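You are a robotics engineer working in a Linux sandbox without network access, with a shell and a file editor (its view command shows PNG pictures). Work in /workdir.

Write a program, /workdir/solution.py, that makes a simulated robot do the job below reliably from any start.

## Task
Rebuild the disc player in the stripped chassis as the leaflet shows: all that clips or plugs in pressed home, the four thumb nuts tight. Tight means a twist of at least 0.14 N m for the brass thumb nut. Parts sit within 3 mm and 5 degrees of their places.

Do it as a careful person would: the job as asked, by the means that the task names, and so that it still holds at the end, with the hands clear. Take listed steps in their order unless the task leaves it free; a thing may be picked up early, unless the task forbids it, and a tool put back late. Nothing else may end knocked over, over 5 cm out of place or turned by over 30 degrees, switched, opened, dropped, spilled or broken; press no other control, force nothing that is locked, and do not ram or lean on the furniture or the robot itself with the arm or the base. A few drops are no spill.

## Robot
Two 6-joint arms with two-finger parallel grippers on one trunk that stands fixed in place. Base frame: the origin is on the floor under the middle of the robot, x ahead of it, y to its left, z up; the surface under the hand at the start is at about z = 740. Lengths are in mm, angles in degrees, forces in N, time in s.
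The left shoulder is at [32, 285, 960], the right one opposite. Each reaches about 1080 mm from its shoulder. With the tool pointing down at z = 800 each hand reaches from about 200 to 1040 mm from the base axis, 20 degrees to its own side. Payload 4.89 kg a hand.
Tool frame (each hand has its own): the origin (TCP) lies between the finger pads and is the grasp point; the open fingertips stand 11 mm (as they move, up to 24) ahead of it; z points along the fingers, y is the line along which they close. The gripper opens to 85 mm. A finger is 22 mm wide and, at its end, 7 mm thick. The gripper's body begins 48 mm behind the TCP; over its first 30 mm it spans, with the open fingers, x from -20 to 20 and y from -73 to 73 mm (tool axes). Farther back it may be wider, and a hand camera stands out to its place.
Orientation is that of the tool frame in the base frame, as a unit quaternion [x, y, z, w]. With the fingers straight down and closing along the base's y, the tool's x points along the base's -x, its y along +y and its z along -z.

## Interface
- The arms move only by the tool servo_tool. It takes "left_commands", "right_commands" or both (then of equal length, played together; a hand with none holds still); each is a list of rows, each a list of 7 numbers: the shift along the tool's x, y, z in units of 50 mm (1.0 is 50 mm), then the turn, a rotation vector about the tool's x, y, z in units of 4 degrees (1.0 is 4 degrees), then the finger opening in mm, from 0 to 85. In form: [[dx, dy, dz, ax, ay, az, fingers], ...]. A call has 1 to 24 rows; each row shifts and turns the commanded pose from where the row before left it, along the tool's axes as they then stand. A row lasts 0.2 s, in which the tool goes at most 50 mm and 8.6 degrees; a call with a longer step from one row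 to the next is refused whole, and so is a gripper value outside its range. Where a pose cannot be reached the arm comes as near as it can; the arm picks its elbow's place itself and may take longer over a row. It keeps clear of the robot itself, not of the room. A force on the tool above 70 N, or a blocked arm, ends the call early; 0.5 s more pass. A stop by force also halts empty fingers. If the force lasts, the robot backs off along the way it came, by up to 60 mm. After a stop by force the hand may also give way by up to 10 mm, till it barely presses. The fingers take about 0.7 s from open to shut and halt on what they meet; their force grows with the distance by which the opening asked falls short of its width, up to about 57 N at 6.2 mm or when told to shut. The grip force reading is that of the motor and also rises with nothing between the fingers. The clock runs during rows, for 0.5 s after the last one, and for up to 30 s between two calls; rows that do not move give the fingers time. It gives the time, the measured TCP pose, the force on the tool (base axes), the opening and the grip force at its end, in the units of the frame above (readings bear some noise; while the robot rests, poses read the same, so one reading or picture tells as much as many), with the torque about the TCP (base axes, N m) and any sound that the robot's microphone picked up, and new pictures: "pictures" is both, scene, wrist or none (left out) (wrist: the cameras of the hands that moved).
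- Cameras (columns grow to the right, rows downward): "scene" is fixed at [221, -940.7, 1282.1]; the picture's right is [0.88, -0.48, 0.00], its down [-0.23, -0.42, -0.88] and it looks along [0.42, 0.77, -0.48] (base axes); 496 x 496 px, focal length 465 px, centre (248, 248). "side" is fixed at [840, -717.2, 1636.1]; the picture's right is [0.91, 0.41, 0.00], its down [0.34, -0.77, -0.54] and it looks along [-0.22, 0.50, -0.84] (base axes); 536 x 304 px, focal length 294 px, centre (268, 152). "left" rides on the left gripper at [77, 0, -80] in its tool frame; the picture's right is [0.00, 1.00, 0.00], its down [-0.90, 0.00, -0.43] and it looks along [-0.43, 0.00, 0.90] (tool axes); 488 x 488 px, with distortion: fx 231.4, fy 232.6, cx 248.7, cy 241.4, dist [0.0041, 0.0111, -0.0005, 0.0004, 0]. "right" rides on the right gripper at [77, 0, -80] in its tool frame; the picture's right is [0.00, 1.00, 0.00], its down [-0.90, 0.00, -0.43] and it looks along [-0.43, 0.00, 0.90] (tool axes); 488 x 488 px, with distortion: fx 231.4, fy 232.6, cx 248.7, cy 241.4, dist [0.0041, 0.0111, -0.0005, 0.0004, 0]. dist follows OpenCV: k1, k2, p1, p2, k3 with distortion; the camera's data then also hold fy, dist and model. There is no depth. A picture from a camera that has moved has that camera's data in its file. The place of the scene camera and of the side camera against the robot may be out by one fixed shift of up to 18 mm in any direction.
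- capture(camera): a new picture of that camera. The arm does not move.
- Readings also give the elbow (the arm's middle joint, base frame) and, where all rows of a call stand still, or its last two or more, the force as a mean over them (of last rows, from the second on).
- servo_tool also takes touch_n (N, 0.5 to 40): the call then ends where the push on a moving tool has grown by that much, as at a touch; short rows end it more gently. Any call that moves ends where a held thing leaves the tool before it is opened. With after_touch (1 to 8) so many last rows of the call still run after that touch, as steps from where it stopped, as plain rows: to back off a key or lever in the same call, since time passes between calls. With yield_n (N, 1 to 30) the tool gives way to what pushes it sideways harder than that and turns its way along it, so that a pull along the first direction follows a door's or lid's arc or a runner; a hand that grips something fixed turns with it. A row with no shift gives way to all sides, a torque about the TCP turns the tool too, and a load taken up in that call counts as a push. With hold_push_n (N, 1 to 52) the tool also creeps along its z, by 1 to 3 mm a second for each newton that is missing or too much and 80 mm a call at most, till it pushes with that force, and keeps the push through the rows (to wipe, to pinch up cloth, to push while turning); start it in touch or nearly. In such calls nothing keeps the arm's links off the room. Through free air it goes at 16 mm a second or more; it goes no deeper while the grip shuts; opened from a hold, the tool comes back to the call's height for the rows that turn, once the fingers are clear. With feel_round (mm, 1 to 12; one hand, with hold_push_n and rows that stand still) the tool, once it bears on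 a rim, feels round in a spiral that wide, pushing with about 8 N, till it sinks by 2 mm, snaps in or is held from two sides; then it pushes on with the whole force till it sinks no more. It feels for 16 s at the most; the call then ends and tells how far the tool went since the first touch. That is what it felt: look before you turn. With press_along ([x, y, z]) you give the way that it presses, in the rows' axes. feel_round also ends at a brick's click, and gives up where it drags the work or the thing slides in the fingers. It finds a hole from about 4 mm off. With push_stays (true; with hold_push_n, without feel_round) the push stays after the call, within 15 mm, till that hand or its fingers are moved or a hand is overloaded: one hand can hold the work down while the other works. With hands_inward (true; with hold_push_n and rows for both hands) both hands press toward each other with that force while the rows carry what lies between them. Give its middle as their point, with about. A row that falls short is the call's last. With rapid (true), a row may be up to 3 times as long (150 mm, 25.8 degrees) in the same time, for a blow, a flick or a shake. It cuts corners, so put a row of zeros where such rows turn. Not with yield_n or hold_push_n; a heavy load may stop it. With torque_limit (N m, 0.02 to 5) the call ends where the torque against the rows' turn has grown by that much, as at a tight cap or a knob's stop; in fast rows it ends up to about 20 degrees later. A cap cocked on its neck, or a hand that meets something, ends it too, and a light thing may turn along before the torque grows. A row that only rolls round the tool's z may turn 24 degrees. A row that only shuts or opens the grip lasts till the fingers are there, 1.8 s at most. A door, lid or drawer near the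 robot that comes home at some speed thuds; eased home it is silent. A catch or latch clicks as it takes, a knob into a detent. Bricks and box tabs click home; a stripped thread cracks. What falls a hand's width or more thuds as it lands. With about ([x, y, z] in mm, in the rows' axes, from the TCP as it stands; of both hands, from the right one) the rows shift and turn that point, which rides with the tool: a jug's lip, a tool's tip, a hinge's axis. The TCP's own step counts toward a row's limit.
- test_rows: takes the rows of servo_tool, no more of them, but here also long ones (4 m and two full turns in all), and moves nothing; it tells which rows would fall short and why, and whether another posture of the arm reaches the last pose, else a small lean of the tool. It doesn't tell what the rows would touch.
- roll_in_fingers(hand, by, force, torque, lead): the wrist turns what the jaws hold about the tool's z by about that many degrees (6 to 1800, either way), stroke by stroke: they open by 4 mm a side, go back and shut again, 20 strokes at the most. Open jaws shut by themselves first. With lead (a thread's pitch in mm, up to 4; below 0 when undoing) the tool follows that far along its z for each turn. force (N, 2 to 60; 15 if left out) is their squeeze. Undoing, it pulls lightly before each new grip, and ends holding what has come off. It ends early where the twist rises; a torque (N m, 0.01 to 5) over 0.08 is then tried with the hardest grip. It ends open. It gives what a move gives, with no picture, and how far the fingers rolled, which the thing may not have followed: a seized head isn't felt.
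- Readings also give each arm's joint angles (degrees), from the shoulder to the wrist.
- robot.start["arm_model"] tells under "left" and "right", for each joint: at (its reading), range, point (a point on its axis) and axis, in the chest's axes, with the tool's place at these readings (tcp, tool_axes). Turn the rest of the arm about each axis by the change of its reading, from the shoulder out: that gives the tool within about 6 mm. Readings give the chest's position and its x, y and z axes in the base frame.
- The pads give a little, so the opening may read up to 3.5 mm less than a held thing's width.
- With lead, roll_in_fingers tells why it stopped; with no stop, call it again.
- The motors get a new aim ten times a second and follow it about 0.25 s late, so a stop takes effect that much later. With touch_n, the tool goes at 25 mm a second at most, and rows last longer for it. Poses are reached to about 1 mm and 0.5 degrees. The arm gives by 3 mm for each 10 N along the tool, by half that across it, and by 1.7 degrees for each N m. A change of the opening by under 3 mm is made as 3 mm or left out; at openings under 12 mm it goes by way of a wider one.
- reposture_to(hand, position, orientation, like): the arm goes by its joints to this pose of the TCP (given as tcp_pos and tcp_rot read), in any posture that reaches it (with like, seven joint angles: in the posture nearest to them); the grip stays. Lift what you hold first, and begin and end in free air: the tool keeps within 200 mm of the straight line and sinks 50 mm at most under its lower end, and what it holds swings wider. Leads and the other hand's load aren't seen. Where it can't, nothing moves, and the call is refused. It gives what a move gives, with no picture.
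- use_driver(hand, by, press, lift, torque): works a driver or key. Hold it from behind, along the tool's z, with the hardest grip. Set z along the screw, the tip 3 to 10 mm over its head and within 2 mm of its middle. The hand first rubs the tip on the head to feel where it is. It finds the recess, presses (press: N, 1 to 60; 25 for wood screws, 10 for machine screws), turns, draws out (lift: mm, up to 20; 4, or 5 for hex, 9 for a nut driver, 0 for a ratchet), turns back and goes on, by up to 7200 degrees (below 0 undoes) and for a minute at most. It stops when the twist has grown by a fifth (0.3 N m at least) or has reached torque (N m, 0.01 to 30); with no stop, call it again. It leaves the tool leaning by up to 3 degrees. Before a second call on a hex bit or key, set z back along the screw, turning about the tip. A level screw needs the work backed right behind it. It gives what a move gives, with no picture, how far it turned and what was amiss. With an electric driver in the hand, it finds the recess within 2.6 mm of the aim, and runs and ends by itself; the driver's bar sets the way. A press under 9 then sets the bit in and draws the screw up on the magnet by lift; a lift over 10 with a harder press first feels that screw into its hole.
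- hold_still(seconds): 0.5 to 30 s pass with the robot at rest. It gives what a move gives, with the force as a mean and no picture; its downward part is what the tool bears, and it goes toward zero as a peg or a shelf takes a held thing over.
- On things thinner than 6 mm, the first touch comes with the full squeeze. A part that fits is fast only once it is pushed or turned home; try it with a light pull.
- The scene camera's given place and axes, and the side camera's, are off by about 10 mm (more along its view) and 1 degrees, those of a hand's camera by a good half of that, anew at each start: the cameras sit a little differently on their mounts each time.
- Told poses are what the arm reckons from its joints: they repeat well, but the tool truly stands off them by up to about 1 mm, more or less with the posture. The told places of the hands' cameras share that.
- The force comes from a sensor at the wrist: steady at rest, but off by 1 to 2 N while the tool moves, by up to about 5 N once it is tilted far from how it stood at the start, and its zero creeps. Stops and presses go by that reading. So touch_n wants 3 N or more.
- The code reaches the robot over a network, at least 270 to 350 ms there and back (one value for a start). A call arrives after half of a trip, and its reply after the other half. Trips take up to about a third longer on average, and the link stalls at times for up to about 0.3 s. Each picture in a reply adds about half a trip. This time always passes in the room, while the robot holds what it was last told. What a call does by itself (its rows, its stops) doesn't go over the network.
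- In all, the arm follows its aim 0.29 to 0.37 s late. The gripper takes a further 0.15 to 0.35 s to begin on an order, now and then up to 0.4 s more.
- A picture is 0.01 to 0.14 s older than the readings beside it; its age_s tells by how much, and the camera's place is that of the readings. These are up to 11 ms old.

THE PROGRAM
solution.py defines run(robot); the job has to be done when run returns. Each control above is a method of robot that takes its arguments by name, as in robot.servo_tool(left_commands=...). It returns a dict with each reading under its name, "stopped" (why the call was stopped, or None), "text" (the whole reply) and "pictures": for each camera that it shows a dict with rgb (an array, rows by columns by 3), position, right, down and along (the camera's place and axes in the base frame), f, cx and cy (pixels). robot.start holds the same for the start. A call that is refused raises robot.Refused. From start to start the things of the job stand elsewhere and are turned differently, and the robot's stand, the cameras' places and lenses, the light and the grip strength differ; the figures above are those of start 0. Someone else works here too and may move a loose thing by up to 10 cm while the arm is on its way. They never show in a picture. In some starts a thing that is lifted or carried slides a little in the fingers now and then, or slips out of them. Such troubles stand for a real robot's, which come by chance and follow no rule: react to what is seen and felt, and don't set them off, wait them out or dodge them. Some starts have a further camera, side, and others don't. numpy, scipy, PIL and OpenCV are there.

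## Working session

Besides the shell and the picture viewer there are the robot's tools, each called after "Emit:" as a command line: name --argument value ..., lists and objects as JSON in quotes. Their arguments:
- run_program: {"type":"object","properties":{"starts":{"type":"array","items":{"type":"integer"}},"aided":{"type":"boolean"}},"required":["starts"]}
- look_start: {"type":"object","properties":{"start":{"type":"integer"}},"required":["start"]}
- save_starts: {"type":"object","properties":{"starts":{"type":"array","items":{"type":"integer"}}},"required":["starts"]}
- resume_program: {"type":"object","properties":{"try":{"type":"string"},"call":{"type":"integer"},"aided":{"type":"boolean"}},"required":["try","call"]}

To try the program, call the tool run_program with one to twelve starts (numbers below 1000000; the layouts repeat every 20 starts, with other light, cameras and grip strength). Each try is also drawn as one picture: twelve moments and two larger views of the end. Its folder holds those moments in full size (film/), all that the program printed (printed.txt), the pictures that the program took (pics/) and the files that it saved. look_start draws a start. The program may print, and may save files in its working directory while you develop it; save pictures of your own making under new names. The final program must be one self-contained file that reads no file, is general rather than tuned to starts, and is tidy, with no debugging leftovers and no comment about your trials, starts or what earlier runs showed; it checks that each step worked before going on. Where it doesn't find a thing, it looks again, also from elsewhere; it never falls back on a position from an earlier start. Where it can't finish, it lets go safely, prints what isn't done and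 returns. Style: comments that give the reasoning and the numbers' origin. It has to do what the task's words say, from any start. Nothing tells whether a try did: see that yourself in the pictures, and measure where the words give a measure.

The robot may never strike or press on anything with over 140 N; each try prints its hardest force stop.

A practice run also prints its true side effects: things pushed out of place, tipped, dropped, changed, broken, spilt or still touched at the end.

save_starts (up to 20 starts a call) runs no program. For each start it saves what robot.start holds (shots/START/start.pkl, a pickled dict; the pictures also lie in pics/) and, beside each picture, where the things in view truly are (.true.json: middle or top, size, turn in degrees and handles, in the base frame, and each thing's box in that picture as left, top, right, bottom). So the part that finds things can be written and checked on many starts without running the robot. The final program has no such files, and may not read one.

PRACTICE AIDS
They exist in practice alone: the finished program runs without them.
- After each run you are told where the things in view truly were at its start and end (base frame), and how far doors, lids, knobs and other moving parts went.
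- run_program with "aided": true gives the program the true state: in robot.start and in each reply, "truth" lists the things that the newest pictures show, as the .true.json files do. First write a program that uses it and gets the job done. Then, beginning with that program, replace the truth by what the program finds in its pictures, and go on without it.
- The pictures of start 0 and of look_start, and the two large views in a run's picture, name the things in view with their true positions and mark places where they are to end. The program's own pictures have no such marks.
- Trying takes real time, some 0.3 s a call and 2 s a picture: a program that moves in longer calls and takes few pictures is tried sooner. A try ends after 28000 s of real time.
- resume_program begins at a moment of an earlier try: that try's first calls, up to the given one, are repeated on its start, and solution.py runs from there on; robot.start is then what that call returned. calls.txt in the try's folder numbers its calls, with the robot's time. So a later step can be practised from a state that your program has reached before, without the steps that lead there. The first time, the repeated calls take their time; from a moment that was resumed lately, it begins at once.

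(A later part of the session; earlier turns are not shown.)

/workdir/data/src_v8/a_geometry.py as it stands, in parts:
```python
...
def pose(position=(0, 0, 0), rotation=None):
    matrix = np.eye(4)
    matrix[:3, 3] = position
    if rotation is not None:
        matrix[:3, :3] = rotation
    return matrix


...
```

```bash
cd /workdir && for n in 127 128 129 130 131 132 133 135 136 137; do echo "== $n"; grep -n -E "DROP|STEP FAILED|TRUTH|^[a-z ]+: |DRAG" runs/039_start$n/log.txt | grep -v "on purpose" | sed 's/Traceback.*//' | cut -c1-200 | awk '{k=$0; sub(/^[0-9]+:/,"",k); if(k!=p) print; p=k}' | tr '\n' ';' | cut -c1-1500; echo; done
```

```text
== 127
43:DROP decoder board [-22.5,-247.6,117.7];54:decoder board: it is not where it was;99:DROP mains board [65.9,211.5,114.6];200:DROP fuse [196.5,268.4,106.5];207:   DRAG None;227:fuse: the fingers did not close on it;231:STEP FAILED fuse ;241:TRUTH [('white ceramic fuse', '[270.3,227.3,-4.5]')];257:DROP tuner [83.4,-346.5,104.0];503:DROP drive [-19.7,267.1,122.4];555:DROP thumb nut [81.4,-27.4,111.1];610:DROP thumb nut [84.8,-201.8,109.2];688:   DRAG None;697:thumb nut: it is not where it was;704:   DRAG None;706:STEP FAILED thumb nut ;716:TRUTH [('brass thumb nut', '[63.6,63.2,40.4]'), ('brass thumb nut', '[-48.4,63.7,40.4]'), ('brass thumb nut', '[90.1,-43.9,24.4]')];729:DROP clamp bridge [186.8,-245.9,109.6];778:DROP display [129.0,-407.4,109.3];785:   DRAG [30.0,0.0,0.0];825:   DRAG None;831:   DRAG [-26.0,15.0,0.0];839:   DRAG [-30.0,0.0,0.0];853:   DRAG None;855:STEP FAILED display ;865:TRUTH [('blue display board', '[217.5,-402.5,0.5]')];

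== 128
43:DROP decoder board [11.3,-128.2,117.0];102:DROP mains board [100.1,277.4,115.5];250:DROP tuner [98.2,-346.6,104.6];405:DROP damper [100.9,213.0,109.4];542:DROP thumb nut [40.7,-294.1,114.7];607:DROP thumb nut [64.0,-48.1,109.1];794:DROP clamp bridge [191.4,-256.9,109.2];874:DROP front panel [-17.4,21.8,140.2];885:front panel: it is not where it was;909:front panel: the fingers did not close on it;913:   DRAG [-26.0,15.0,0.0];919:front panel: it is not where it was;943:front panel: the fingers did not close on it;948:STEP FAILED front panel ;958:TRUTH [('black front panel', '[41.9,26.8,64.5]')];

== 129
43:DROP decoder board [-30.2,-261.9,116.9];103:DROP mains board [77.2,233.3,114.2];161:DROP switch [95.6,232.5,113.6];218:DROP fuse [-24.7,138.7,107.0];238:fuse: it slipped out of the fingers;254:fuse: the fingers met something;258:   DRAG None;272:fuse: it is not where it was;275:   DRAG None;277:STEP FAILED fuse ;287:TRUTH [('white ceramic fuse', '[-6.4,161.8,27.8]')];302:DROP tuner [74.7,-292.7,135.4];348:DROP cooler [-25.3,-124.8,113.1];423:DROP damper [135.0,73.8,107.7];484:damper: it is not where it was;504:DROP damper [214.0,460.4,105.8];511:   DRAG [-15.0,-26.0,0.0];571:STEP FAILED damper ;581:TRUTH [('blue rubber damper', '[65.4,-48.3,20.9]'), ('blue rubber damper', '[66.5,63.7,20.8]'), ('blue rubber damper', '[-45.5,64.8,20.9]'), ('blue rubber damper', '[-356.8,964.5,-742.8]')];

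== 130
43:DROP decoder board [-16.3,-231.1,116.4];163:DROP fuse [155.5,336.7,108.8];267:DROP tuner [35.9,-195.3,134.5];273:   DRAG [-26.0,-15.0,0.0];511:DROP damper [105.9,17.6,107.1];629:STEP FAILED damper ;639:TRUTH [('blue rubber damper', '[63.8,-49.0,21.0]'), ('blue rubber damper', '[65.0,63.0,21.0]'), ('blue rubber damper', '[-47.0,63.2,21.0]')];

== 131
71:DROP mains board [22.0,150.0,115.6];118:DROP switch [102.3,214.1,112.2];171:DROP fuse [-31.8,136.2,106.0];239:DROP tuner [14.0,-159.6,135.2];256:tuner: the fingers did not close on it;323:DROP cooler [1.9,-190.7,112.4];331:   DRAG None;335:   DRAG [-15.0,26.0,0.0];346:   DRAG None;348:STEP FAILED cooler ;358:TRUTH [('finned cooler', '[-0.1,-259.2,18.5]')];578:DROP drive [-65.1,278.2,120.8];737:DROP thumb nut [64.6,-180.8,108.9];791:DROP clamp bridge [162.5,-240.8,108.9];848:DROP display [166.1,-335.3,177.6];897:DROP front panel [26.0,4.2,140.4];924:front panel: the fingers did not close on it;954:STEP FAILED front panel ;964:TRUTH [('black front panel', '[47.9,2.8,57.5]')];

== 132
43:DROP decoder board [-51.2,-241.2,116.4];242:DROP cooler [-55.2,-270.1,115.9];286:DROP damper [46.8,99.7,114.2];364:DROP damper [34.6,213.1,108.0];462:DROP drive [-0.9,215.0,125.0];511:DROP thumb nut [22.1,-395.0,113.8];693:DROP clamp bridge [6.9,8.3,108.0];704:clamp bridge: it is not where it was;753:DROP display [4.8,-394.6,104.8];812:DROP front panel [127.0,41.4,134.8];833:front panel: it is not where it was;837:STEP FAILED front panel ;847:TRUTH [('black front panel', '[175.5,40.4,16.3]')];

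== 133
210:DROP cooler [9.1,-265.0,61.1];255:DROP damper [73.0,79.9,107.1];347:DROP damper [-53.2,66.9,106.8];437:drive: it is not where it was;519:thumb nut: it slipped out of the fingers;642:DROP clamp bridge [147.6,-199.9,109.5];689:DROP display [103.1,-296.9,101.0];758:DROP front panel [14.1,-1.3,142.9];775:   DRAG [-26.0,15.0,0.0];815:front panel: the fingers did not close on it;820:STEP FAILED front panel ;830:TRUTH [('black front panel', '[45.7,-0.1,64.6]')];

== 135
83:DROP mains board [88.1,251.4,114.2];141:DROP switch [122.5,298.9,112.9];194:DROP fuse [30.2,292.8,105.9];297:DROP tuner [62.5,-252.2,134.7];358:tuner: it slipped out of the fingers;402:DROP cooler [30.5,-204.9,113.7];582:drive: it slipped out of the fingers;598:DROP drive [14.2,52.2,121.4];647:thumb nut: it slipped out of the fingers;823:DROP clamp bridge [6.5,9.4,108.6];837:clamp bridge: it is not where it was;879:DROP display [-2.7,-167.8,129.3];885:   DRAG [-35.0,-60.6,0.0];1067:STEP FAILED display ;1074:TRUTH [('blue display board', '[-27.3,-203.4,38.8]')];1089:DROP front panel [42.2,33.9,141.1];1116:front panel: the fingers did not close on it;1140:STEP FAILED front panel ;1150:TRUTH [('black front panel', '[64.3,29.4,56.7]')];

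== 136
72:DROP mains board [52.1,191.5,113.9];136:   DRAG [15.0,26.0,0.0];168:DROP fuse [-32.5,138.5,107.0];188:fuse: the fingers did not close on it;194:   DRAG None;201:STEP FAILED fuse ;211:TRUTH [('white ceramic fuse', '[-225.8,59.6,-4.3]')];226:DROP tuner [83.1,-294.0,100.6];263:tuner: it is not where it was;415:tuner: the fingers did not close on it;438:STEP FAILED tuner ;445:TRUTH [('tuner module', '[-54.6,-270.3,6.7]')];459:DROP cooler [25.7,-206.7,112.7];522:DROP damper [111.8,329.1,106.8];839:DROP clamp bridge [19.8,-8.3,111.5];883:DROP display [-1.5,-174.1,128.5];891:   DRAG None;894:   DRAG [0.0,-120.0,0.0];1059:STEP FAILED display ;1066:TRUTH [('blue display board', '[5.3,-201.2,41.7]')];

== 137
35:decoder board: it is not where it was;51:DROP decoder board [-29.5,-248.9,118.5];172:DROP fuse [120.0,194.6,109.4];233:DROP tuner [79.0,-339.4,79.6];305:tuner: it is not where it was;445:DROP cooler [-26.2,-125.5,111.9];601:DROP damper [188.4,400.4,114.5];756:DROP thumb nut [82.5,-157.6,112.6];811:DROP thumb nut [-33.1,-229.6,133.7];871:thumb nut: it slipped out of the fingers;882:thumb nut: it is not where it was;929:thumb nut: it slipped out of the fingers;968:thumb nut: the fingers met something;986:STEP FAILED thumb nut ;993:TRUTH [('brass thumb nut', '[74.8,-72.2,39.2]'), ('brass thumb nut', '[85.0,-219.2,5.3]')];1006:DROP clamp bridge [155.5,-219.9,108.4];1030:clamp bridge: the chassis is not where it was;1121:DROP display [147.1,-329.9,169.9];1126:   DRAG [70.0,0.0,0.0];1197:   DRAG [30.0,0.0,0.0];1260:   DRAG None;1266:   DRAG [-30.0,0.0,0.0];1279:STEP FAILED display ;1286:TRUTH [('blue display board', '[259.3,-371.9,-3.6]')];1296:   DRAG [0.0,30.0,0.0];1433:STEP FAILED front panel ;1443:TRUTH [('black front panel', '[156.7,39.9,22.1]')];
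```

```bash
cd /workdir && cat src/b_models.py src/bb_kinds.py
```

```text
# ---------------------------------------------------------------------------------------------
# The hand, the workplace and the parts. Sizes that the task does not give were measured in
# the hand cameras' pictures, to about 0.3 mm.
# ---------------------------------------------------------------------------------------------

def fingertip(opening):
    """How far the fingertips stand ahead of the TCP: 11 mm when open, and more as their
    57.5 mm links swing in."""
    return np.sqrt(57.5 ** 2 - (opening / 2 - 5.7) ** 2) - 33


def pads(opening):
    """The finger pads, true enough to measure by: rubber on a pale core, with round corners."""
    face, tip, pieces = opening / 2, fingertip(opening), []
    for material, span in (("rubber", (face, face + 1.3)), ("core", (face + 1.3, face + 6.5))):
        pieces += (box(material, (-11, 11), span, (tip - 37.5, tip - 4.5))
                   + box(material, (-6.5, 6.5), span, (tip - 37.5, tip))
                   + mirrored(rod(material, (6.5, tip - 4.5), 9, span, axis=1), axis=0))
    return Solid(mirrored(pieces))


@functools.cache
def hand(opening):
    """The room that the hand takes up, in the tool frame; opening in whole millimetres."""
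    face, tip = opening / 2, fingertip(opening)
    finger = (box("", (-11, 11), (face, face + 7), (tip - 38, tip))
              + box("", (-8, 8), (face + 7, face + 13), (tip - 40, tip - 4))
              + box("", (-15, 15), (face, face + 31), (tip - 60, tip - 39))
              + box("", (-20, 20), (0, face + 31), (-70, -47))
              + box("", (-20, 20), (0, 60 + opening / 6), (-105, min(tip - 75, -55))))
    return Solid(mirrored(finger) + rod("", (0, 0), 78, (-200, -84))
                 + box("", (-58, -30), (-20, 20), (-127, -76))  # connector
                 + box("", (30, 70), (-7, 7), (-127, -97))  # the camera's stalk
                 + box("", (63, 100), (-15, 15), (-118, -76)))  # the camera


# The player's frame: origin on the mat under the middle of the chassis, x toward the rear
# wall, y toward the mains board. Each part's own frame lies as the part does in the player.
BENCH, MAT_THICKNESS, FLOOR = 740, 8, 15
DECKS = FLOOR, 24.5, 34  # where a dropped part may lie in the chassis: floor, boards, drive
MAT = np.array([[-115, -440], [205, 440]])
STUDS = [(64, 64), (64, -48), (-48, 64), (-48, -48)]
POSTS = [*itertools.product((-46, 50), (-91, -165)), *itertools.product((-50, 52), (111, 165))]


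def peg(centre, diameter, base, shoulder, top):
    """A post with a snap peg on it."""
    return (rod("white", centre, diameter, (base, shoulder))
            + rod("white", centre, 3.5, (shoulder, top)))


CHASSIS = Solid(
    box("steel", (-100, 100), across(361), (11.5, FLOOR))
    + mirrored(box("steel", (-100, 100), (178.1, 180.5), (FLOOR, 59))
               + box("steel", (-100, -96.7), (169, 178.1), (FLOOR, 45.3))  # the panel's ribs
               + box("steel", (-85.6, -82), (169, 178.1), (FLOOR, 45.3)))
    + box("steel", (97.6, 100), (-180.5, 122.5), (FLOOR, 59))  # the rear wall and its notch
    + box("steel", (97.6, 100), (122.5, 153.7), (FLOOR, 28.8))
    + box("steel", (97.6, 100), (153.7, 180.5), (FLOOR, 59))
    + sum((peg(centre, 8, FLOOR, 22.5, 29) for centre in POSTS), [])
    + sum((rod("metal", centre, 5, (FLOOR, 44)) for centre in STUDS), [])
    + sum((box("black", x, y, (FLOOR, 35.4)) for x in ((-74.5, -71.25), (-68.75, -65.5))
           for y in ((-73, -62), (-170, -159))), []))  # the display's guides

# The workplace is furnished round the chassis: mat, bench, wall, shelf, the foam holders that
# the parts come in, and the leaflet on its stand, which is an A3 sheet that leans back.
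GROUND = Solid(box("mat", *MAT.T, (-MAT_THICKNESS, 0))
               + box("wood", (-385, 420), (-900, 550), (-60, -MAT_THICKNESS)))
FURNITURE = Solid(box("", (415, 600), (-900, 900), (-60, 900))
                  + box("", (-1100, -96), (622, 900), (-60, 900)))
SHEET = Solid(box("paper", (0, 0.3), across(420), (0, 297)))
LEAFLET = Solid(box("paper", (-1, 12), across(422), (-6, 300))
                + box("paper", (12, 150), across(422), (-6, 200)))
LEAFLET_PLACE = shift(220, 0, -3) @ turn(Y, 30)
TUNER_HOLDER = shift(85.5, -312, 8)
HOLDERS = Solid(
    box("pink", (67, 104), (-316, -308), (0, 8))  # for the tuner
    + sum((box("pink", x, y, (0, 20)) for x in ((144, 152), (154, 162))  # the display
           for y in ((-420, -410), (-334, -324))), [])
    + sum((box("pink", x, y, (0, 12)) for x in ((143.7, 151.7), (162.3, 170.3))  # the panel
           for y in ((-100, -80), (160, 180))), [])
    + sum((box("pink", x, y, (0, top))  # and the fuse
           for x, top in (((172, 176.5), 13), ((176.5, 183.5), 8), ((183.5, 188), 13))
           for y in ((275.5, 280.5), (299.5, 304.5))), []))


def eyelets(xs, y):
    return mirrored(sum((disc("pad", (x, y), 8.8, 1.6) + disc("hole", (x, y), 4.5, 1.6)
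                         for x in xs), []))


DECODER = Solid(
    box("green", across(130), across(88), (0, 1.6)) + eyelets((-58, 38), 37)
    + rod("navy", (0, 0), 20, (1.6, 27.6)) + disc("metal", (0, 0), 15.3, 27.6)  # capacitor
    + box("black", (-50, -26), (-11, 15), (1.6, 4.6))  # chip
    + peg((-38, 24), 7, 1.6, 4.4, 11.3) + peg((-38, -20), 7, 1.6, 4.4, 11.3)
    + box("black", (-12, 24.7), (-34.9, -27.1), (1.6, 9.3))  # the tuner's socket
    + box("black", (50.3, 63.3), (-28, 36), (1.6, 15.7)))  # jacks
MAINS = Solid(
    box("brown", across(130), across(68), (0, 1.6)) + eyelets((-58, 44), 27)
    + box("yellow", (-9.8, 17.6), across(25.6), (1.6, 27))  # transformer
    + box("black", (-1, 9), across(26.2), (1.6, 27.3))
    + rod("black", (47, 0), 19.5, (1.6, 21.6)) + disc("metal", (47, 0), 15, 21.6)  # capacitor
    + mirrored(box("metal", (-44.7, -35.3), (10.4, 17.2), (1.6, 13.7))))  # fuse clips
SWITCH = Solid(
    mirrored(box("black", (1.7, 5.25), across(37.8), (0, 27.8)), axis=0)  # flanges
    + box("black", across(10.5), across(30), (0, 27.8))
    + box("black", (-19.6, -5.25), across(23.6), (0, 23.6))
    + box("red", (5.25, 7.4), across(15.8), (8, 21)))  # rocker
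FUSE = Solid(rod("white", (0, 0), 5.6, (-10, 10), axis=1)
             + mirrored(rod("metal", (0, 0), 5.9, (10, 16), axis=1)))
TUNER = Solid(
    box("metal", across(42), across(11.6), (0, 26.6))
    + sum((box("metal", x, across(2), (-6.6, 0)) for x in ((-15, 3), (8.5, 15.5))), [])  # tongues
    + rod("brass", (0, 18), 7.7, (21, 30), axis=0))  # aerial socket
COOLER = Solid(
    box("metal", across(28), across(54), (0, 2.8)) + mirrored(disc("hole", (0, 22), 4.5, 2.8))
    + sum((box("metal", across(28), np.add(across(1.5), 4.75 * k), (2.8, 21))  # fins
           for k in range(-3, 4)), []))
DAMPER = Solid(rod("blue", (0, 0), 15.6, (0.2, 11.8)) + rod("hole", (0, 0), 4.8, (0.18, 11.82)))
DRIVE = Solid(
    box("black", across(136), across(136), (0, 7))
    + mirrored(mirrored(disc("hole", (56, 56), 6, 7)), axis=0)
    + rod("black", (0, 0), 23.7, (7, 17)) + rod("black", (0, 0), 28.3, (17, 21))  # motor, turntable
    + rod("brass", (0, 0), 12, (21, 23)) + rod("white", (-34, 30), 27, (7, 8.2))  # hub, gear
    + box("metal", (26, 52), across(26), (7, 14))  # laser
    + box("metal", (-68, -64), across(75.4), (7, 14.7))  # bar
    + mirrored(rod("black", (0, 62), 9.8, (7, 23.5)) + rod("black", (0, 62), 3.5, (23.5, 31))))
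NUT = Solid(rod("brass", (0, 0), 19.2, (3.5, 12.7))  # wheel
            + rod("brass", (0, 0), 11.5, (0, 3.5))  # boss
            + rod("hole", (0, 0), 5, (-0.02, 12.72)))
BRIDGE = Solid(
    box("black", across(23.6), across(138), (0, 4)) + mirrored(disc("hole", (0, 62), 4.6, 4))
    + mirrored(box("black", (9.6, 11.8), across(107.5), (4, 8)), axis=0)  # ribs
    + rod("black", (0, 0), 31.8, (4, 14))  # boss
    + disc("white", (0, 0), 21.7, 14) + disc("black", (0, 0), 5.8, 14))
DISPLAY = Solid(box("blue", across(1.6), across(100), (0, 36))
                + box("glass", (-8.6, -0.8), across(71.6), (12, 32.3)))
BUTTONS = [(y, 24.3) for y in (93, 106, 119, 146)]
PANEL = Solid(
    box("black", across(10), across(355), (0, 46))
    + box("slot", (-5.02, -4.5), (-53.6, 69.6), (24.4, 35.6))  # for the disc
    + box("slot", (-5.02, -4.5), (-157, -75), (15.3, 37))  # for the display
    + sum((rod("button", centre, 10.5, (-5.02, -4.5), axis=0) for centre in BUTTONS), []))
# ---------------------------------------------------------------------------------------------
# The kinds of part: how each may lie, how it is held and how it goes in
# ---------------------------------------------------------------------------------------------

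@dataclass(eq=False)
class Grip:
    tool: np.ndarray  # the tool's pose in the part's frame
    width: float = 0
    cost: float = 0
    seats: bool = False  # whether the part may be put in with it, or only be turned over
    short: float = 0  # how far over its goal the part is let go, since the fingers cannot follow
    spare: float = 0  # how much less deep it still holds


def grips(tip, closings, width, along=-Z, cost=0, seats=True, short=0, aside=(), spare=3):
    """Grips with the fingertips at this point and the fingers along this direction, that close
    along one of these lines; the camera may be on either side. Where room is short, the
    fingers may also stand aside by one of these distances."""
    along, found = unit(np.array(along, float)), []
    for closing, offset in itertools.product(closings, (0, *aside)):
        centre = tip - along * fingertip(width) + offset * np.cross(closing, along)
        for line in (closing, -closing):
            tool = pose(centre, np.c_[np.cross(line, along), line, along])
            found.append(Grip(tool, width, cost + abs(offset) / 8, seats, short, spare))
    return found


turning_grips = functools.partial(grips, seats=False)


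@dataclass(eq=False)
class Kind:
    name: str
    solid: Solid
    side: int  # where it is looked for first: 1 left of the chassis, -1 right of it, 0 behind
    rests: list  # how it may lie: (rotation, the turn about z after which it looks the same)
    grips: list
    entry: float  # how far over its seat it first meets its pegs, studs or guides
    catch: float = 0  # how far over its seat its clips or its thread hold it up; 0: it has none
    top: tuple = ()  # where the shut fingers press it, and the lines along which they may close
    twins: list = ()  # turns about its middle after which it fits its seat as before
    spin: object = None  # the axis of a round part
    leans: tuple = ()  # by how much it may lean across the mat's edge
    bases: tuple = (-8, 0)  # it lies on the bench or on the mat
    falls: list = ()  # how else it may lie after a fall

    def alike(self, place):
        """This pose and its twins."""
        middle = pose(self.solid.centre)
        return [place] + [place @ middle @ twin @ inverse(middle) for twin in self.twins]

    def nearest(self, place, other):
        """Of all the poses that look like place, the one that is turned most nearly like other."""
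        poses = self.alike(place)
        if self.spin is not None:
            axis = other[:3, :3] @ self.spin
            poses = [pose(each[:3, 3], (swing(axis, each[:3, :3] @ self.spin) @ other)[:3, :3])
                     for each in poses]
        return min(poses, key=lambda each: apart(each, other)[1])

    def spun(self, place, step, ahead=X):
        """This pose, its twins and, for a round part, their turns about its axis. The first turn
        has its x downward or, if the axis stands nearly upright, ahead."""
        if self.spin is None:
            return self.alike(place)
        poses = []
        for each in self.alike(place):
            toward = each[:3, :3].T @ (ahead if abs(each[2, :3] @ self.spin) > 0.97 else -Z)
            phase = np.degrees(np.arctan2(toward @ np.cross(self.spin, X), toward @ X))
            poses += [each @ turn(self.spin, phase + k) for k in np.arange(0, 360, step)]
        return poses

    def tumbled(self, place):
        """A round part at the same spot with its axis in all directions, 45 degrees apart."""
        axes = [axis for axis in itertools.product((1.0, 0.0, -1.0), repeat=3) if any(axis)]
        return [pose(apply(place, self.solid.centre)) @ swing(Z, axis) @ pose(-self.solid.centre)
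                for axis in unit(np.array(axes[:13 if self.twins else 26]))]

    def mistakes(self, place):
        """This pose and those most easily taken for it from afar: end for end, or for the fuse,
        a cap's length along."""
        if self.solid is FUSE:
            return [place @ shift(0, along, 0) for along in (0, -6, 6)]
        if self.twins:
            return [place]
        middle = pose(apply(place, self.solid.centre))
        axis = X if abs(place[2, 2]) > 0.7 and self.spin is Z else Z
        return [place, middle @ turn(axis, 180) @ inverse(middle) @ place]

    def settled(self, place, mat):
        """The pose laid flat on the nearest surface, or None if it is too far from that."""
        ups = [place[:3, :3] @ rest[2, :3] for rest, _ in (*self.rests, *self.falls)]
        if self.spin is not None:
            axis = place[:3, :3] @ self.spin
            ups = [np.sign(axis[2]) * axis] * (self.spin is Z) + [unit(Z - axis * axis[2])]
        up = max(ups, key=lambda each: each[2])
        middle = pose(apply(place, self.solid.centre))
        flat = middle @ swing(up, Z) @ inverse(middle) @ place
        drop = min(np.add(self.bases + DECKS, mat - self.solid.bottom(flat)), key=abs)
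        return moved(flat, drop * Z) if angle(up, Z) < 10 and abs(drop) < 3 else None

    def apart(self, a, b):
        middle = pose(self.solid.centre)
        return apart(self.nearest(a, b) @ middle, b @ middle)


ALL_ROUND = [turn(Z, degrees)[:3, 0] for degrees in range(0, 180, 15)]
HALF_TURN = turn(Z, 180)
UPRIGHT, ON_A_SIDE = [(LEVEL, 360)], [(turn(X, 90), 360), (turn(X, -90), 360)]
# A part that lies on its side is taken with the fingers at 45 degrees, a corner of each pad
# 1 mm over the ground: when the part stands up, they lean as far the other way. Fingers that
# lean by 20 degrees (0.36) suit a part that leans, or lies close by a wall.
# The large parts come first: once they are found, no piece of them can pass for a small one.
KINDS = {kind.name: kind for kind in [
    Kind("front panel", PANEL, 0, UPRIGHT, grips((0, 0, 30), [X], 10),
         entry=44, top=((0, 0, 46), [X, Y]), bases=(0,)),
    Kind("drive", DRIVE, 1, UPRIGHT, grips((0, 0, 15.5), ALL_ROUND, 28.3), entry=17),
    Kind("decoder board", DECODER, -1, UPRIGHT, grips((0, 0, 12), ALL_ROUND, 20),
         entry=6.5, catch=1.5, top=((0, 0, 27.6), ALL_ROUND)),
    Kind("mains board", MAINS, 1, UPRIGHT,
         grips((3.9, 0, 11), [Y], 26.2) + grips((3.9, 0, 11), [X], 27.4),
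         entry=6.5, catch=1.5, top=((3.9, 0, 27.3), ALL_ROUND)),
    Kind("display", DISPLAY, -1, UPRIGHT + [(turn(Y, 90), 360), (turn(Y, -90), 360)],
         grips((-3.9, 0, 23), [X], 9.4) + grips((-9.6, 0, 14.4), [Y], 71.6, (1, 0, -1), short=10)
         + turning_grips((-1.8, 0, 22.2), [Z], 20.3, X, aside=(-20, 20)),
         entry=20.4, top=((0, 0, 36), [Y]), leans=(10,)),
    Kind("clamp bridge", BRIDGE, -1, [(LEVEL, 180)],
         grips((0, 0, 5), [X], 31.8) + grips((0, 0, 9), ALL_ROUND, 31.8, cost=0.7)
         + turning_grips((5.5, 0, 8.8), [Y], 31.8, (0.3, 0, -1)),
         entry=7.5, catch=2.5, top=((0, 0, 14), ALL_ROUND), twins=[HALF_TURN], leans=(8, 18, 30)),
    Kind("cooler", COOLER, -1, [(LEVEL, 180), (turn(Y, 90), 360)],
         grips((0, 0, 9), [Y], 30) + grips((0, 0, 9), [X], 28, cost=0.5)
         + turning_grips((0, 0, 11), [Y], 30, (0.36, 0, -1))
         + turning_grips((0, 0, 11), [X], 28, (0, 0.36, -1))
         + turning_grips((3, 0, 11.5), [Y], 30, (1, 0, -1), cost=1)
         + turning_grips((5, 0, 7), [Y], 54, (1, 0, 1), cost=1),
         entry=6.7, catch=1.5, top=((0, 0, 21), [X, Y]), twins=[HALF_TURN], leans=(18,),
         falls=[(turn(Y, 180), 180)]),
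    Kind("switch", SWITCH, 1, UPRIGHT + ON_A_SIDE + [(turn(Y, -90), 360)],
         grips((-18.5, 0, 9), [Y], 23.6) + grips((-18.5, 0, 16), [Y], 23.6, cost=0.5)
         + turning_grips((-17, 0, 13), [Y], 23.6, (0.36, 0, -1))
         + turning_grips((-4, 0, 10), [Y], 37.8, (-1, 0, -1), cost=1)
         + turning_grips((-4, 0, 17), [Y], 37.8, (-1, 0, 1), cost=1)
         + turning_grips((-1.5, 0, 10), [Y], 37.8, (1, 0, -1), cost=2)
         + sum((turning_grips((0, 0, 16), [Y], 37.8, (way * 0.36, 0, -1))
                + turning_grips((0, way * 23.5, 15), [X], 10.5, (0, -way * 0.36, -1), cost=1)
                + turning_grips((0, way * 13, 24), [X], 10.5, (0, -way, -1), cost=2)
                + turning_grips((0, way * 26.5, 17), [X], 10.5, (0, way * 0.36, -1), cost=1)
                for way in (-1, 1)), []),
         entry=30.2, leans=(20,),
         falls=[(turn(Y, -164), 360), (turn(Y, 180), 360), (turn(Y, 90), 360)]),
    Kind("tuner", TUNER, -1, UPRIGHT + ON_A_SIDE,
         grips((-3, 0, 23.5), [Y], 11.6)  # held by its ends it would pivot on the socket's rim
         + sum((turning_grips((4.5, way * 3, 10.2), [X], 51, (0, -way, -1))
                + turning_grips((0, way * 3, 13), [X], 42, (0, -way, 1), cost=1)
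                + turning_grips((4.5, way * 3, 18), [X], 51, way * Y) for way in (-1, 1)), [])
         + turning_grips((0, 0, 14), [Y], 11.6, (-1, 0, -1), cost=1),
         entry=6.6, catch=4, top=((0, 0, 26.6), [X, Y]), leans=(15,), bases=(-8, 0, 1.4),
         falls=[(turn(Y, 180), 360), (turn(Y, -90), 360)]),
    Kind("thumb nut", NUT, -1, [(LEVEL, 0), (turn(X, 180), 0), (turn(X, 90), 360)],
         grips((0, 0, 4.6), [Y], 19.2, short=3.8)  # any lower, they would meet the drive's bar
         + turning_grips((0, 0, 8.5), [Y], 19.2) + turning_grips((5, 0, 5), [Y], 19.2)
         + turning_grips((0.8, 0, 5.5), [Y], 19.2, (1, 0, -1), short=3)
         + turning_grips((5, 0, 5.2), [Y], 19.2, (1, 0, 1), short=3.5)
         + turning_grips((3, 0, 6.4), [Z], 12.8, X, aside=(-6, 6)),
         entry=10, catch=5.3, spin=Z, leans=(30,)),
    Kind("damper", DAMPER, 1, [(LEVEL, 0), (turn(X, 90), 180)],
         grips((0, 0, 3), [Y], 16, aside=(5, 8))
         + grips((1, 0, 4.5), [Y], 16, (0.36, 0, -1), cost=0.5)
         + turning_grips((6, 0, 5.5), [Y], 16, (0.27, 0, -1))
         + turning_grips((4, 0, 6), [Y], 16, X, aside=(6,))
         + turning_grips((-0.8, 0, 4), [Y], 16, (1, 0, -1), short=4.5)
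         + turning_grips((3, 0, 12.5), [Y], 16, (1, 0, 0.36))
         + turning_grips((3, 0, 15), [Y], 16, (1, 0, 0.36), cost=1)
         + turning_grips((5, 0, 6), [Z], 12, X, aside=(-6, 6))
         + turning_grips((-1, 0, 6), [Z], 12, X, cost=1, aside=(-6, 6)),
         entry=29, twins=[turn(X, 180)], spin=Z, leans=(30,)),
    Kind("fuse", FUSE, 1, [(LEVEL, 180)],
         # Held by the upper half of its ends, it dips into its clips before the pads land on them.
         grips((0, 0, 0), [Y], 32, short=2.7, aside=(5, 8), spare=0.7)
         + turning_grips((10, 0, -1.5), [Y], 32, cost=2, spare=0.7)
         + turning_grips((0, 0, -2), [X], 5.8, aside=(8, 16, 19, 22), spare=0.7)
         + turning_grips((0, 19, -1), [X], 5.8, (0, 0.2, -1), cost=2.5, spare=0),
         entry=7, catch=3, top=((0, 0, 2.8), [Y]), twins=[HALF_TURN], spin=Y, leans=(15,),
         bases=(-8, 0, 8)),
]}


@dataclass
class Step:
    name: str
    carrier: str  # what the part sits on
    seat: tuple  # where, in the carrier's frame


# The leaflet's steps in their order.
STEPS = [
    Step("decoder board", "chassis", (12, -128, 22.9)),
    Step("mains board", "chassis", (8, 138, 22.9)),
    Step("switch", "chassis", (98.8, 138.1, 29.2)),
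    Step("fuse", "mains board", (-40, 0, 10.6)),
    Step("tuner", "decoder board", (6.35, -31, 9.3)),
    Step("cooler", "decoder board", (-38, 2, 4.8)),
    *(Step("damper", "chassis", (*stud, FLOOR)) for stud in STUDS),
    Step("drive", "chassis", (8, 8, 27)),
    *(Step("thumb nut", "chassis", (*stud, 34)) for stud in STUDS),
    Step("clamp bridge", "drive", (0, 0, 23.5)),
    Step("display", "chassis", (-70, -116, FLOOR)),
    Step("front panel", "chassis", (-91, 0, FLOOR)),
]
```

```bash
cd /workdir && cat > dev/ln.sh <<'E'
#!/bin/bash
# dev/ln.sh RUN FROM TO : log lines without fits
sed -n "$2,$3p" /workdir/runs/$1/log.txt | sed 's/ M \[[^]]*\]//; s/hardest press of base, trunk or arm so far: [0-9]* N//; s/the commanded pose.*//' | grep -v "fit#" | cut -c1-${W:-160}
E
chmod +x dev/ln.sh; dev/ln.sh 039_start137 811 990 | grep -v -E "^ +[0-9]+ t[0-9]+ [lr] 1r j[0-9]+  @" | head -90
```

```text
DROP thumb nut [-33.1,-229.6,133.7]
  557 t1776 r 3r j54  @ [-33.0,-229.7,133.7] F [2.0,-1.1,-1.5] o 54.3 0.0 
thumb nut: dropped on purpose
  560 t1781 r 3r j85  @ [-42.0,-268.3,111.0] F [2.0,-0.4,-0.9] o 85.1 0.1 
   look_round ['[-41.3,-247.3,6.2] z[-0.0,-0.0,1.0]']
PLAN thumb nut 0.9 right open 31.2 grip 0 -> seat from [-41.3,-247.3,6.2] z[-0.0,-0.0,1.0]
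   seen True [-41.0,-247.4,6.4] z[-0.0,0.0,1.0] truth-belief [124.1,56.0,-1.1]
  566 t1797 r 3r j31  @ [-41.0,-247.1,53.7] F [1.9,-0.4,-2.6] o 30.8 0.0 
  567 t1799 r 5r j31 {'touch_n': 6} @ [-40.6,-247.3,28.9] F [0.8,-1.8,-0.3] o 30.8 0.1 
  568 t1802 r 3r j0  @ [-40.6,-247.3,29.0] F [0.9,-1.9,-0.5] o 18.4 55.9 
  569 t1804 r 5r j0 {'touch_n': 25} @ [-40.8,-247.0,49.5] F [0.8,0.1,-1.6] o 18.4 55.3 
  571 t1811 r 6r j0 {'touch_n': 12} @ [-45.7,64.8,87.4] F [1.3,-1.1,-1.8] o 18.4 55.6 
  572 t1813 r 3r j0 {'touch_n': 6} @ [-47.6,64.5,76.1] F [0.9,-0.5,-1.0] o 18.4 56.2 
     off seat hover [0.3,-0.4,13.0] [0.3,0.1,0.0]
  577 t1820 r 6r j0 {'touch_n': 5} @ [-47.9,63.6,67.5] F [0.5,-0.5,-0.5] o 18.4 56.0 r6 TOUCH
     off seat sunk True [-0.0,-0.3,5.0] [0.1,0.2,0.0]
  578 t1851 r roll_in_fingers {'by': 450, 'torque': 0.2, 'lead': 0.8} @ [-47.8,64.0,66.2] F [1.1,-0.4,0.6] o 28.3 0.0 fingers rolled: 450.0 | strokes: 4
  579 t1852 r 1r j28 {'touch_n': 5} @ [-47.7,63.7,66.3] F [1.9,-0.6,-1.8] o 28.3 0.0 
  580 t1916 r roll_in_fingers {'by': 900, 'torque': 0.2, 'lead': 0.008} @ [-47.4,63.8,66.1] F [0.5,-0.1,-1.0] o 28.3 0.0 fingers rolled: 900.0 | strokes: 6
  581 t1917 r 1r j28 {'touch_n': 5} @ [-47.6,63.8,66.2] F [1.5,-0.4,-0.4] o 28.3 0.0 
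  582 t1987 r roll_in_fingers {'by': 900, 'torque': 0.2, 'lead': 0.008} @ [-47.6,63.7,65.5] F [1.3,-1.6,-1.9] o 28.3 0.2 fingers rolled: 800.0 | strokes: 7 | st
  583 t1988 r 1r j28 {'touch_n': 5} @ [-47.7,63.7,66.7] F [0.9,-1.0,-1.2] o 28.3 0.1 
  584 t2001 r roll_in_fingers {'by': 900, 'torque': 0.2, 'lead': 0.008} @ [-47.6,63.7,66.9] F [0.9,-1.1,-1.4] o 28.3 0.0 fingers rolled: 0.0 | strokes: 2 | stop
  585 t2003 r 3r j28  @ [-47.9,63.7,96.5] F [0.5,-0.8,-2.1] o 28.3 0.0 
   seated 0.4 truth-belief [111.2,-0.4,-1.2]
CHECKPOINT 585 step 14 thumb nut real 2957 cpu 131
PLAN thumb nut 1.3 right open 31.2 grip 2 -> mat from [82.4,-190.6,6.7] z[0.1,-0.2,1.0]
  586 t2009 r 19r j85  @ [93.2,-148.9,92.0] F [0.7,-0.8,0.3] o 85.1 0.1 
   seen False [83.2,-191.1,6.5] z[0.0,0.0,1.0] truth-belief [-0.2,-0.1,-1.2]
PLAN thumb nut 2.8 right open 31.2 grip 2 -> mat from [83.2,-191.1,6.5] z[0.0,0.0,1.0]
   seen True [83.3,-191.1,6.5] z[-0.0,0.0,1.0] truth-belief [-0.3,-0.1,-1.2]
  589 t2020 r 4r j31  @ [88.6,-192.8,64.4] F [13.9,10.9,16.0] o 30.8 14.2 heard: pop
  590 t2021 r 5r j31 {'touch_n': 6} @ [85.5,-194.3,61.6] F [2.7,0.3,0.7] o 31.5 0.1 r1 the held thing left the tool; 
thumb nut: it slipped out of the fingers
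  591 t2023 r 6r j31 {'touch_n': 20} @ [85.2,-194.0,90.3] F [0.6,-1.0,-0.9] o 31.2 0.1 
  592 t2027 r 13r j85  @ [74.0,-229.5,110.1] F [1.7,0.1,-0.8] o 84.7 0.0 
   look_round [False]
PLAN thumb nut None
   look_again []
PLAN thumb nut 11.8 left open 15.8 grip 7 -> mat from [-18.2,127.8,37.3] z[-0.6,0.5,0.6]
thumb nut: it is not where it was
  608 t2112 l 7r j85 {'touch_n': 20} @ [37.9,102.6,107.3] F [1.6,0.8,-0.4] o 85.1 0.2 
   look_round ['[-48.3,37.0,38.6] z[0.0,0.0,1.0]']
PLAN thumb nut 1.1 left open 31.2 grip 1 -> mat from [-48.3,37.0,38.6] z[0.0,0.0,1.0]
   seen False [-48.7,37.2,42.0] z[-0.0,-0.0,-1.0] truth-belief [112.4,-0.5,-2.9]
PLAN thumb nut 8.5 right open 31.2 grip 4-3 -> mat from [-48.7,37.2,42.0] z[-0.0,-0.0,-1.0]
   seen False [-48.0,37.3,40.2] z[-0.0,0.0,1.0] truth-belief [111.6,-0.6,-1.1]
PLAN thumb nut 1.1 left open 31.2 grip 1 -> mat from [-48.0,37.3,40.2] z[-0.0,0.0,1.0]
   seen False [-48.8,37.3,42.7] z[-0.0,-0.0,-1.0] truth-belief [112.4,-0.7,-3.6]
PLAN thumb nut 8.5 right open 31.2 grip 4-3 -> mat from [-48.8,37.3,42.7] z[-0.0,-0.0,-1.0]
   seen False [-48.2,37.1,43.7] z[0.0,0.0,-1.0] truth-belief [111.8,-0.5,-4.6]
PLAN thumb nut 12.0 right open 31.2 grip 4-1.5 -> mat from [-48.2,37.1,43.7] z[0.0,0.0,-1.0]
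   seen True [-48.6,36.6,43.2] z[-0.1,-0.1,-1.0] truth-belief [112.2,0.1,-4.1]
  627 t2197 r 3r j31  @ [-29.0,63.2,77.3] F [1.8,1.0,-1.8] o 31.5 0.0 
  628 t2199 r 5r j31 {'touch_n': 6} @ [-40.0,49.1,61.0] F [2.2,1.1,-1.1] o 31.5 0.1 
  629 t2201 r 3r j0  @ [-39.6,48.9,61.1] F [4.0,-0.1,0.0] o 18.8 56.1 
  630 t2203 r 4r j0 {'touch_n': 25} @ [-39.5,48.8,79.8] F [4.5,-1.4,-11.9] o 18.8 56.1 
  631 t2204 r 24r j0  @ [-56.7,32.1,157.9] F [2.5,0.9,-0.3] o 0.0 44.8 r4 the held thing left the tool; 
thumb nut: it slipped out of the fingers
  634 t2214 l 12r j85  @ [-68.8,-6.4,109.6] F [0.4,-0.1,1.1] o 85.1 0.0 
   look_round ['[36.1,35.8,38.6] z[-0.0,0.0,1.0]']
PLAN thumb nut 1.2 left open 31.2 grip 0 -> seat from [36.1,35.8,38.6] z[-0.0,0.0,1.0]
   seen False [35.8,36.1,42.9] z[0.0,-0.0,-1.0] truth-belief [-0.1,-1.3,-3.7]
PLAN thumb nut 8.9 right open 31.2 grip 4 -> mat from [35.8,36.1,42.9] z[0.0,-0.0,-1.0]
   seen True [35.8,34.7,44.3] z[0.0,0.0,-1.0] truth-belief [-0.2,0.1,-5.2]
  643 t2245 r 3r j27  @ [28.1,4.9,79.6] F [0.5,-0.4,0.4] o 27.2 0.1 
  644 t2247 r 5r j27 {'touch_n': 6} @ [33.1,22.8,61.8] F [0.7,-1.0,-0.1] o 27.2 0.1 
  645 t2249 r 3r j0  @ [33.1,22.7,61.8] F [0.1,-1.1,0.3] o 18.4 55.6 
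  646 t2251 r 4r j0 {'touch_n': 25} @ [32.7,21.7,79.4] F [0.0,-4.4,-12.5] o 18.4 56.2 
  647 t2256 r 24r j0  @ [96.9,-142.4,109.1] F [0.7,0.2,0.2] o 0.0 42.1 r17 the held thing left the tool; 
thumb nut: it slipped out of the fingers
  649 t2260 r 6r j0 {'touch_n': 20} @ [98.7,-152.7,137.6] F [0.6,-0.7,-0.6] o 0.0 42.0 
  650 t2262 r 7r j85  @ [88.1,-181.0,110.4] F [1.5,-0.2,-0.3] o 84.7 0.1 
   look_round [False]
PLAN thumb nut None
   look_again []
PLAN thumb nut 1.3 right open 31.2 grip 0 -> seat from [85.6,-219.7,6.8] z[-0.0,0.0,1.0]
   seen True [85.4,-219.7,6.5] z[0.0,0.0,1.0] truth-belief [-0.4,0.5,-1.1]
  676 t2360 r 3r j31  @ [85.3,-219.5,53.6] F [1.9,-1.1,-1.1] o 31.5 0.1 
  677 t2362 r 5r j31 {'touch_n': 6} @ [85.8,-219.6,37.8] F [1.9,-0.9,0.6] o 31.5 0.6 r5 TOUCH
thumb nut: the fingers met something
  678 t2365 r 6r j31 {'touch_n': 20} @ [85.6,-219.8,68.3] F [1.8,-0.7,-1.4] o 31.5 0.0 
  679 t2368 r 10r j85  @ [76.1,-259.2,110.3] F [1.4,-0.2,-0.5] o 85.1 0.0 
   look_round ['[85.5,-219.6,7.0] z[-0.0,-0.0,1.0]']
PLAN thumb nut 1.2 right open 31.2 grip 0 -> seat from [85.5,-219.6,7.0] z[-0.0,-0.0,1.0]
   seen True [85.9,-219.4,6.5] z[-0.0,0.0,1.0] truth-belief [-0.8,0.2,-1.2]
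  685 t2386 r 3r j31  @ [84.2,-218.6,54.2] F [-4.0,1.3,1.1] o 31.9 3.2 
  686 t2388 r 5r j31 {'touch_n': 6} @ [83.7,-219.1,50.3] F [-1.4,0.4,-1.5] o 31.9 1.1 r3 TOUCH
thumb nut: the fingers met something
  687 t2390 r 6r j31 {'touch_n': 20} @ [85.9,-219.7,81.5] F [0.8,-1.5,-0.5] o 31.5 0.2 
```

```bash
cd /workdir && dev/ln.sh 039_start127 200 241 | head -40; echo ......; dev/ln.sh 039_start127 555 575 | head -8;  dev/ln.sh 039_start127 675 716 | head -32
```

```text
DROP fuse [196.5,268.4,106.5]
  147 t390 l 3r j41  @ [196.6,268.5,106.6] F [-0.6,-0.5,-0.2] o 40.9 0.1 
  148 t392 l 1r j0  @ [196.6,268.4,106.6] F [-0.5,-0.5,0.0] o 0.0 29.1 
fuse: dropped on purpose
  150 t395 l 6r j0 {'touch_n': 20} @ [196.4,268.0,136.2] F [-1.3,-0.8,-0.3] o 0.0 29.8 
  151 t398 l 7r j85  @ [182.7,230.0,117.7] F [-0.4,-0.9,-0.1] o 85.0 0.1 
   look_round ['[269.9,228.5,-5.5] z[0.0,0.0,1.0]']
   DRAG None
PLAN fuse None
   look_again []
   DRAG None
PLAN fuse None
   look_again []
PLAN fuse 6.1 left open 8.8 grip 8-0.7 -> mat from [269.6,229.0,-4.9] z[-0.0,-0.0,1.0]
   seen True [269.8,228.9,-5.0] z[-0.0,0.0,1.0] truth-belief [-0.4,-0.6,0.5]
  174 t478 l 4r j9  @ [268.4,254.3,40.8] F [-1.8,0.4,-0.1] o 9.1 0.1 
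  175 t480 l 6r j9 {'touch_n': 6} @ [273.9,252.1,18.0] F [-1.0,0.1,1.0] o 9.1 0.0 r6 TOUCH
  176 t482 l 3r j0  @ [274.2,251.8,20.9] F [-2.1,-0.5,4.9] o 0.0 38.0 
  177 t484 l 1r j9  @ [274.1,251.8,21.0] F [-1.1,-0.7,0.2] o 8.0 0.1 
fuse: the fingers did not close on it
  178 t487 l 6r j9 {'touch_n': 20} @ [267.0,255.6,47.1] F [-1.5,-0.5,0.2] o 8.0 0.0 
   look_round [False]
PLAN fuse None
STEP FAILED fuse Traceback (most recent call last):
  File "<string>", line 18, in co2
  File "<string>", line 28, in co
  File "/workdir/src/j_job.py", line 115, in carry_out
    self.look_anew(step, heights)
    ~~~~~~~~~~~~~~^^^^^^^^^^^^^^^
  File "/workdir/src/j_job.py", line 91, in look_anew
    raise Stuck("it was not found, or cannot be taken as it lies")
<run_path>.Stuck: it was not found, or cannot be taken as it lies

TRUTH [('white ceramic fuse', '[270.3,227.3,-4.5]')]
......
DROP thumb nut [81.4,-27.4,111.1]
  383 t957 r 3r j54  @ [81.4,-27.5,111.2] F [-0.2,0.2,-0.1] o 53.5 0.0 
  384 t959 r 1r j0  @ [81.4,-27.5,111.2] F [-0.3,0.0,0.0] o 0.0 37.2 
thumb nut: dropped on purpose
  386 t962 r 4r j85  @ [70.3,-58.6,109.8] F [0.4,0.7,-0.5] o 84.7 0.0 
   look_round ['[93.3,-44.2,24.3] z[-1.0,0.1,0.0]']
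PLAN thumb nut 0.9 right open 31.2 grip 0 -> seat from [-83.9,-383.9,6.3] z[-0.1,-0.0,1.0]
   seen True [-83.9,-384.5,6.4] z[-0.0,0.0,1.0] truth-belief [-0.5,0.3,0.0]
  469 t1501 r 1r j28 {'touch_n': 5} @ [-48.4,64.2,66.3] F [0.1,0.2,-0.1] o 28.3 0.0 
  470 t1563 r roll_in_fingers {'by': 900, 'torque': 0.2, 'lead': 0.008} @ [-48.3,64.0,65.6] F [0.2,0.4,-0.3] o 28.3 0.1 fingers rolled: 900.0 | strokes: 6
  471 t1564 r 1r j28 {'touch_n': 5} @ [-48.4,63.9,66.5] F [-0.2,0.6,-0.3] o 28.3 0.0 
  472 t1634 r roll_in_fingers {'by': 900, 'torque': 0.2, 'lead': 0.008} @ [-48.2,63.9,66.4] F [0.5,0.3,-0.2] o 28.3 0.1 fingers rolled: 824.0 | strokes: 7 | sto
  473 t1635 r 1r j28 {'touch_n': 5} @ [-48.7,64.1,66.3] F [0.7,-0.1,0.1] o 28.3 0.1 
  474 t1648 r roll_in_fingers {'by': 900, 'torque': 0.2, 'lead': 0.008} @ [-48.6,63.7,66.4] F [0.3,0.4,-0.3] o 28.3 0.0 fingers rolled: 0.0 | strokes: 2 | stopp
  475 t1649 r 4r j28  @ [-48.2,63.8,96.3] F [0.3,-0.2,-0.2] o 28.3 0.1 
   seated -0.3 truth-belief [-0.1,-0.3,0.0]
CHECKPOINT 475 step 14 thumb nut real 2511 cpu 141
   DRAG None
PLAN thumb nut None
  477 t1666 l 9r j85  @ [-149.4,232.4,87.3] F [0.4,-1.3,1.1] o 84.7 0.0 
   look_again []
PLAN thumb nut 4.1 left open 24.2 grip 3 -> mat from [-35.2,151.9,47.2] z[-1.0,-0.0,-0.2]
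thumb nut: it is not where it was
  488 t1720 l 6r j85 {'touch_n': 20} @ [-105.4,136.2,88.5] F [-1.4,-2.2,1.5] o 84.7 0.0 
   look_round [False]
PLAN thumb nut None
   look_round [False]
   look_round ['[90.2,-44.0,25.2] z[1.0,-0.2,0.1]']
   look_again []
   DRAG None
PLAN thumb nut None
STEP FAILED thumb nut Traceback (most recent call last):
  File "<string>", line 18, in co2
  File "<string>", line 28, in co
  File "/workdir/src/j_job.py", line 115, in carry_out
    self.look_anew(step, heights)
    ~~~~~~~~~~~~~~^^^^^^^^^^^^^^^
  File "/workdir/src/j_job.py", line 91, in look_anew
    raise Stuck("it was not found, or cannot be taken as it lies")
<run_path>.Stuck: it was not found, or cannot be taken as it lies
```

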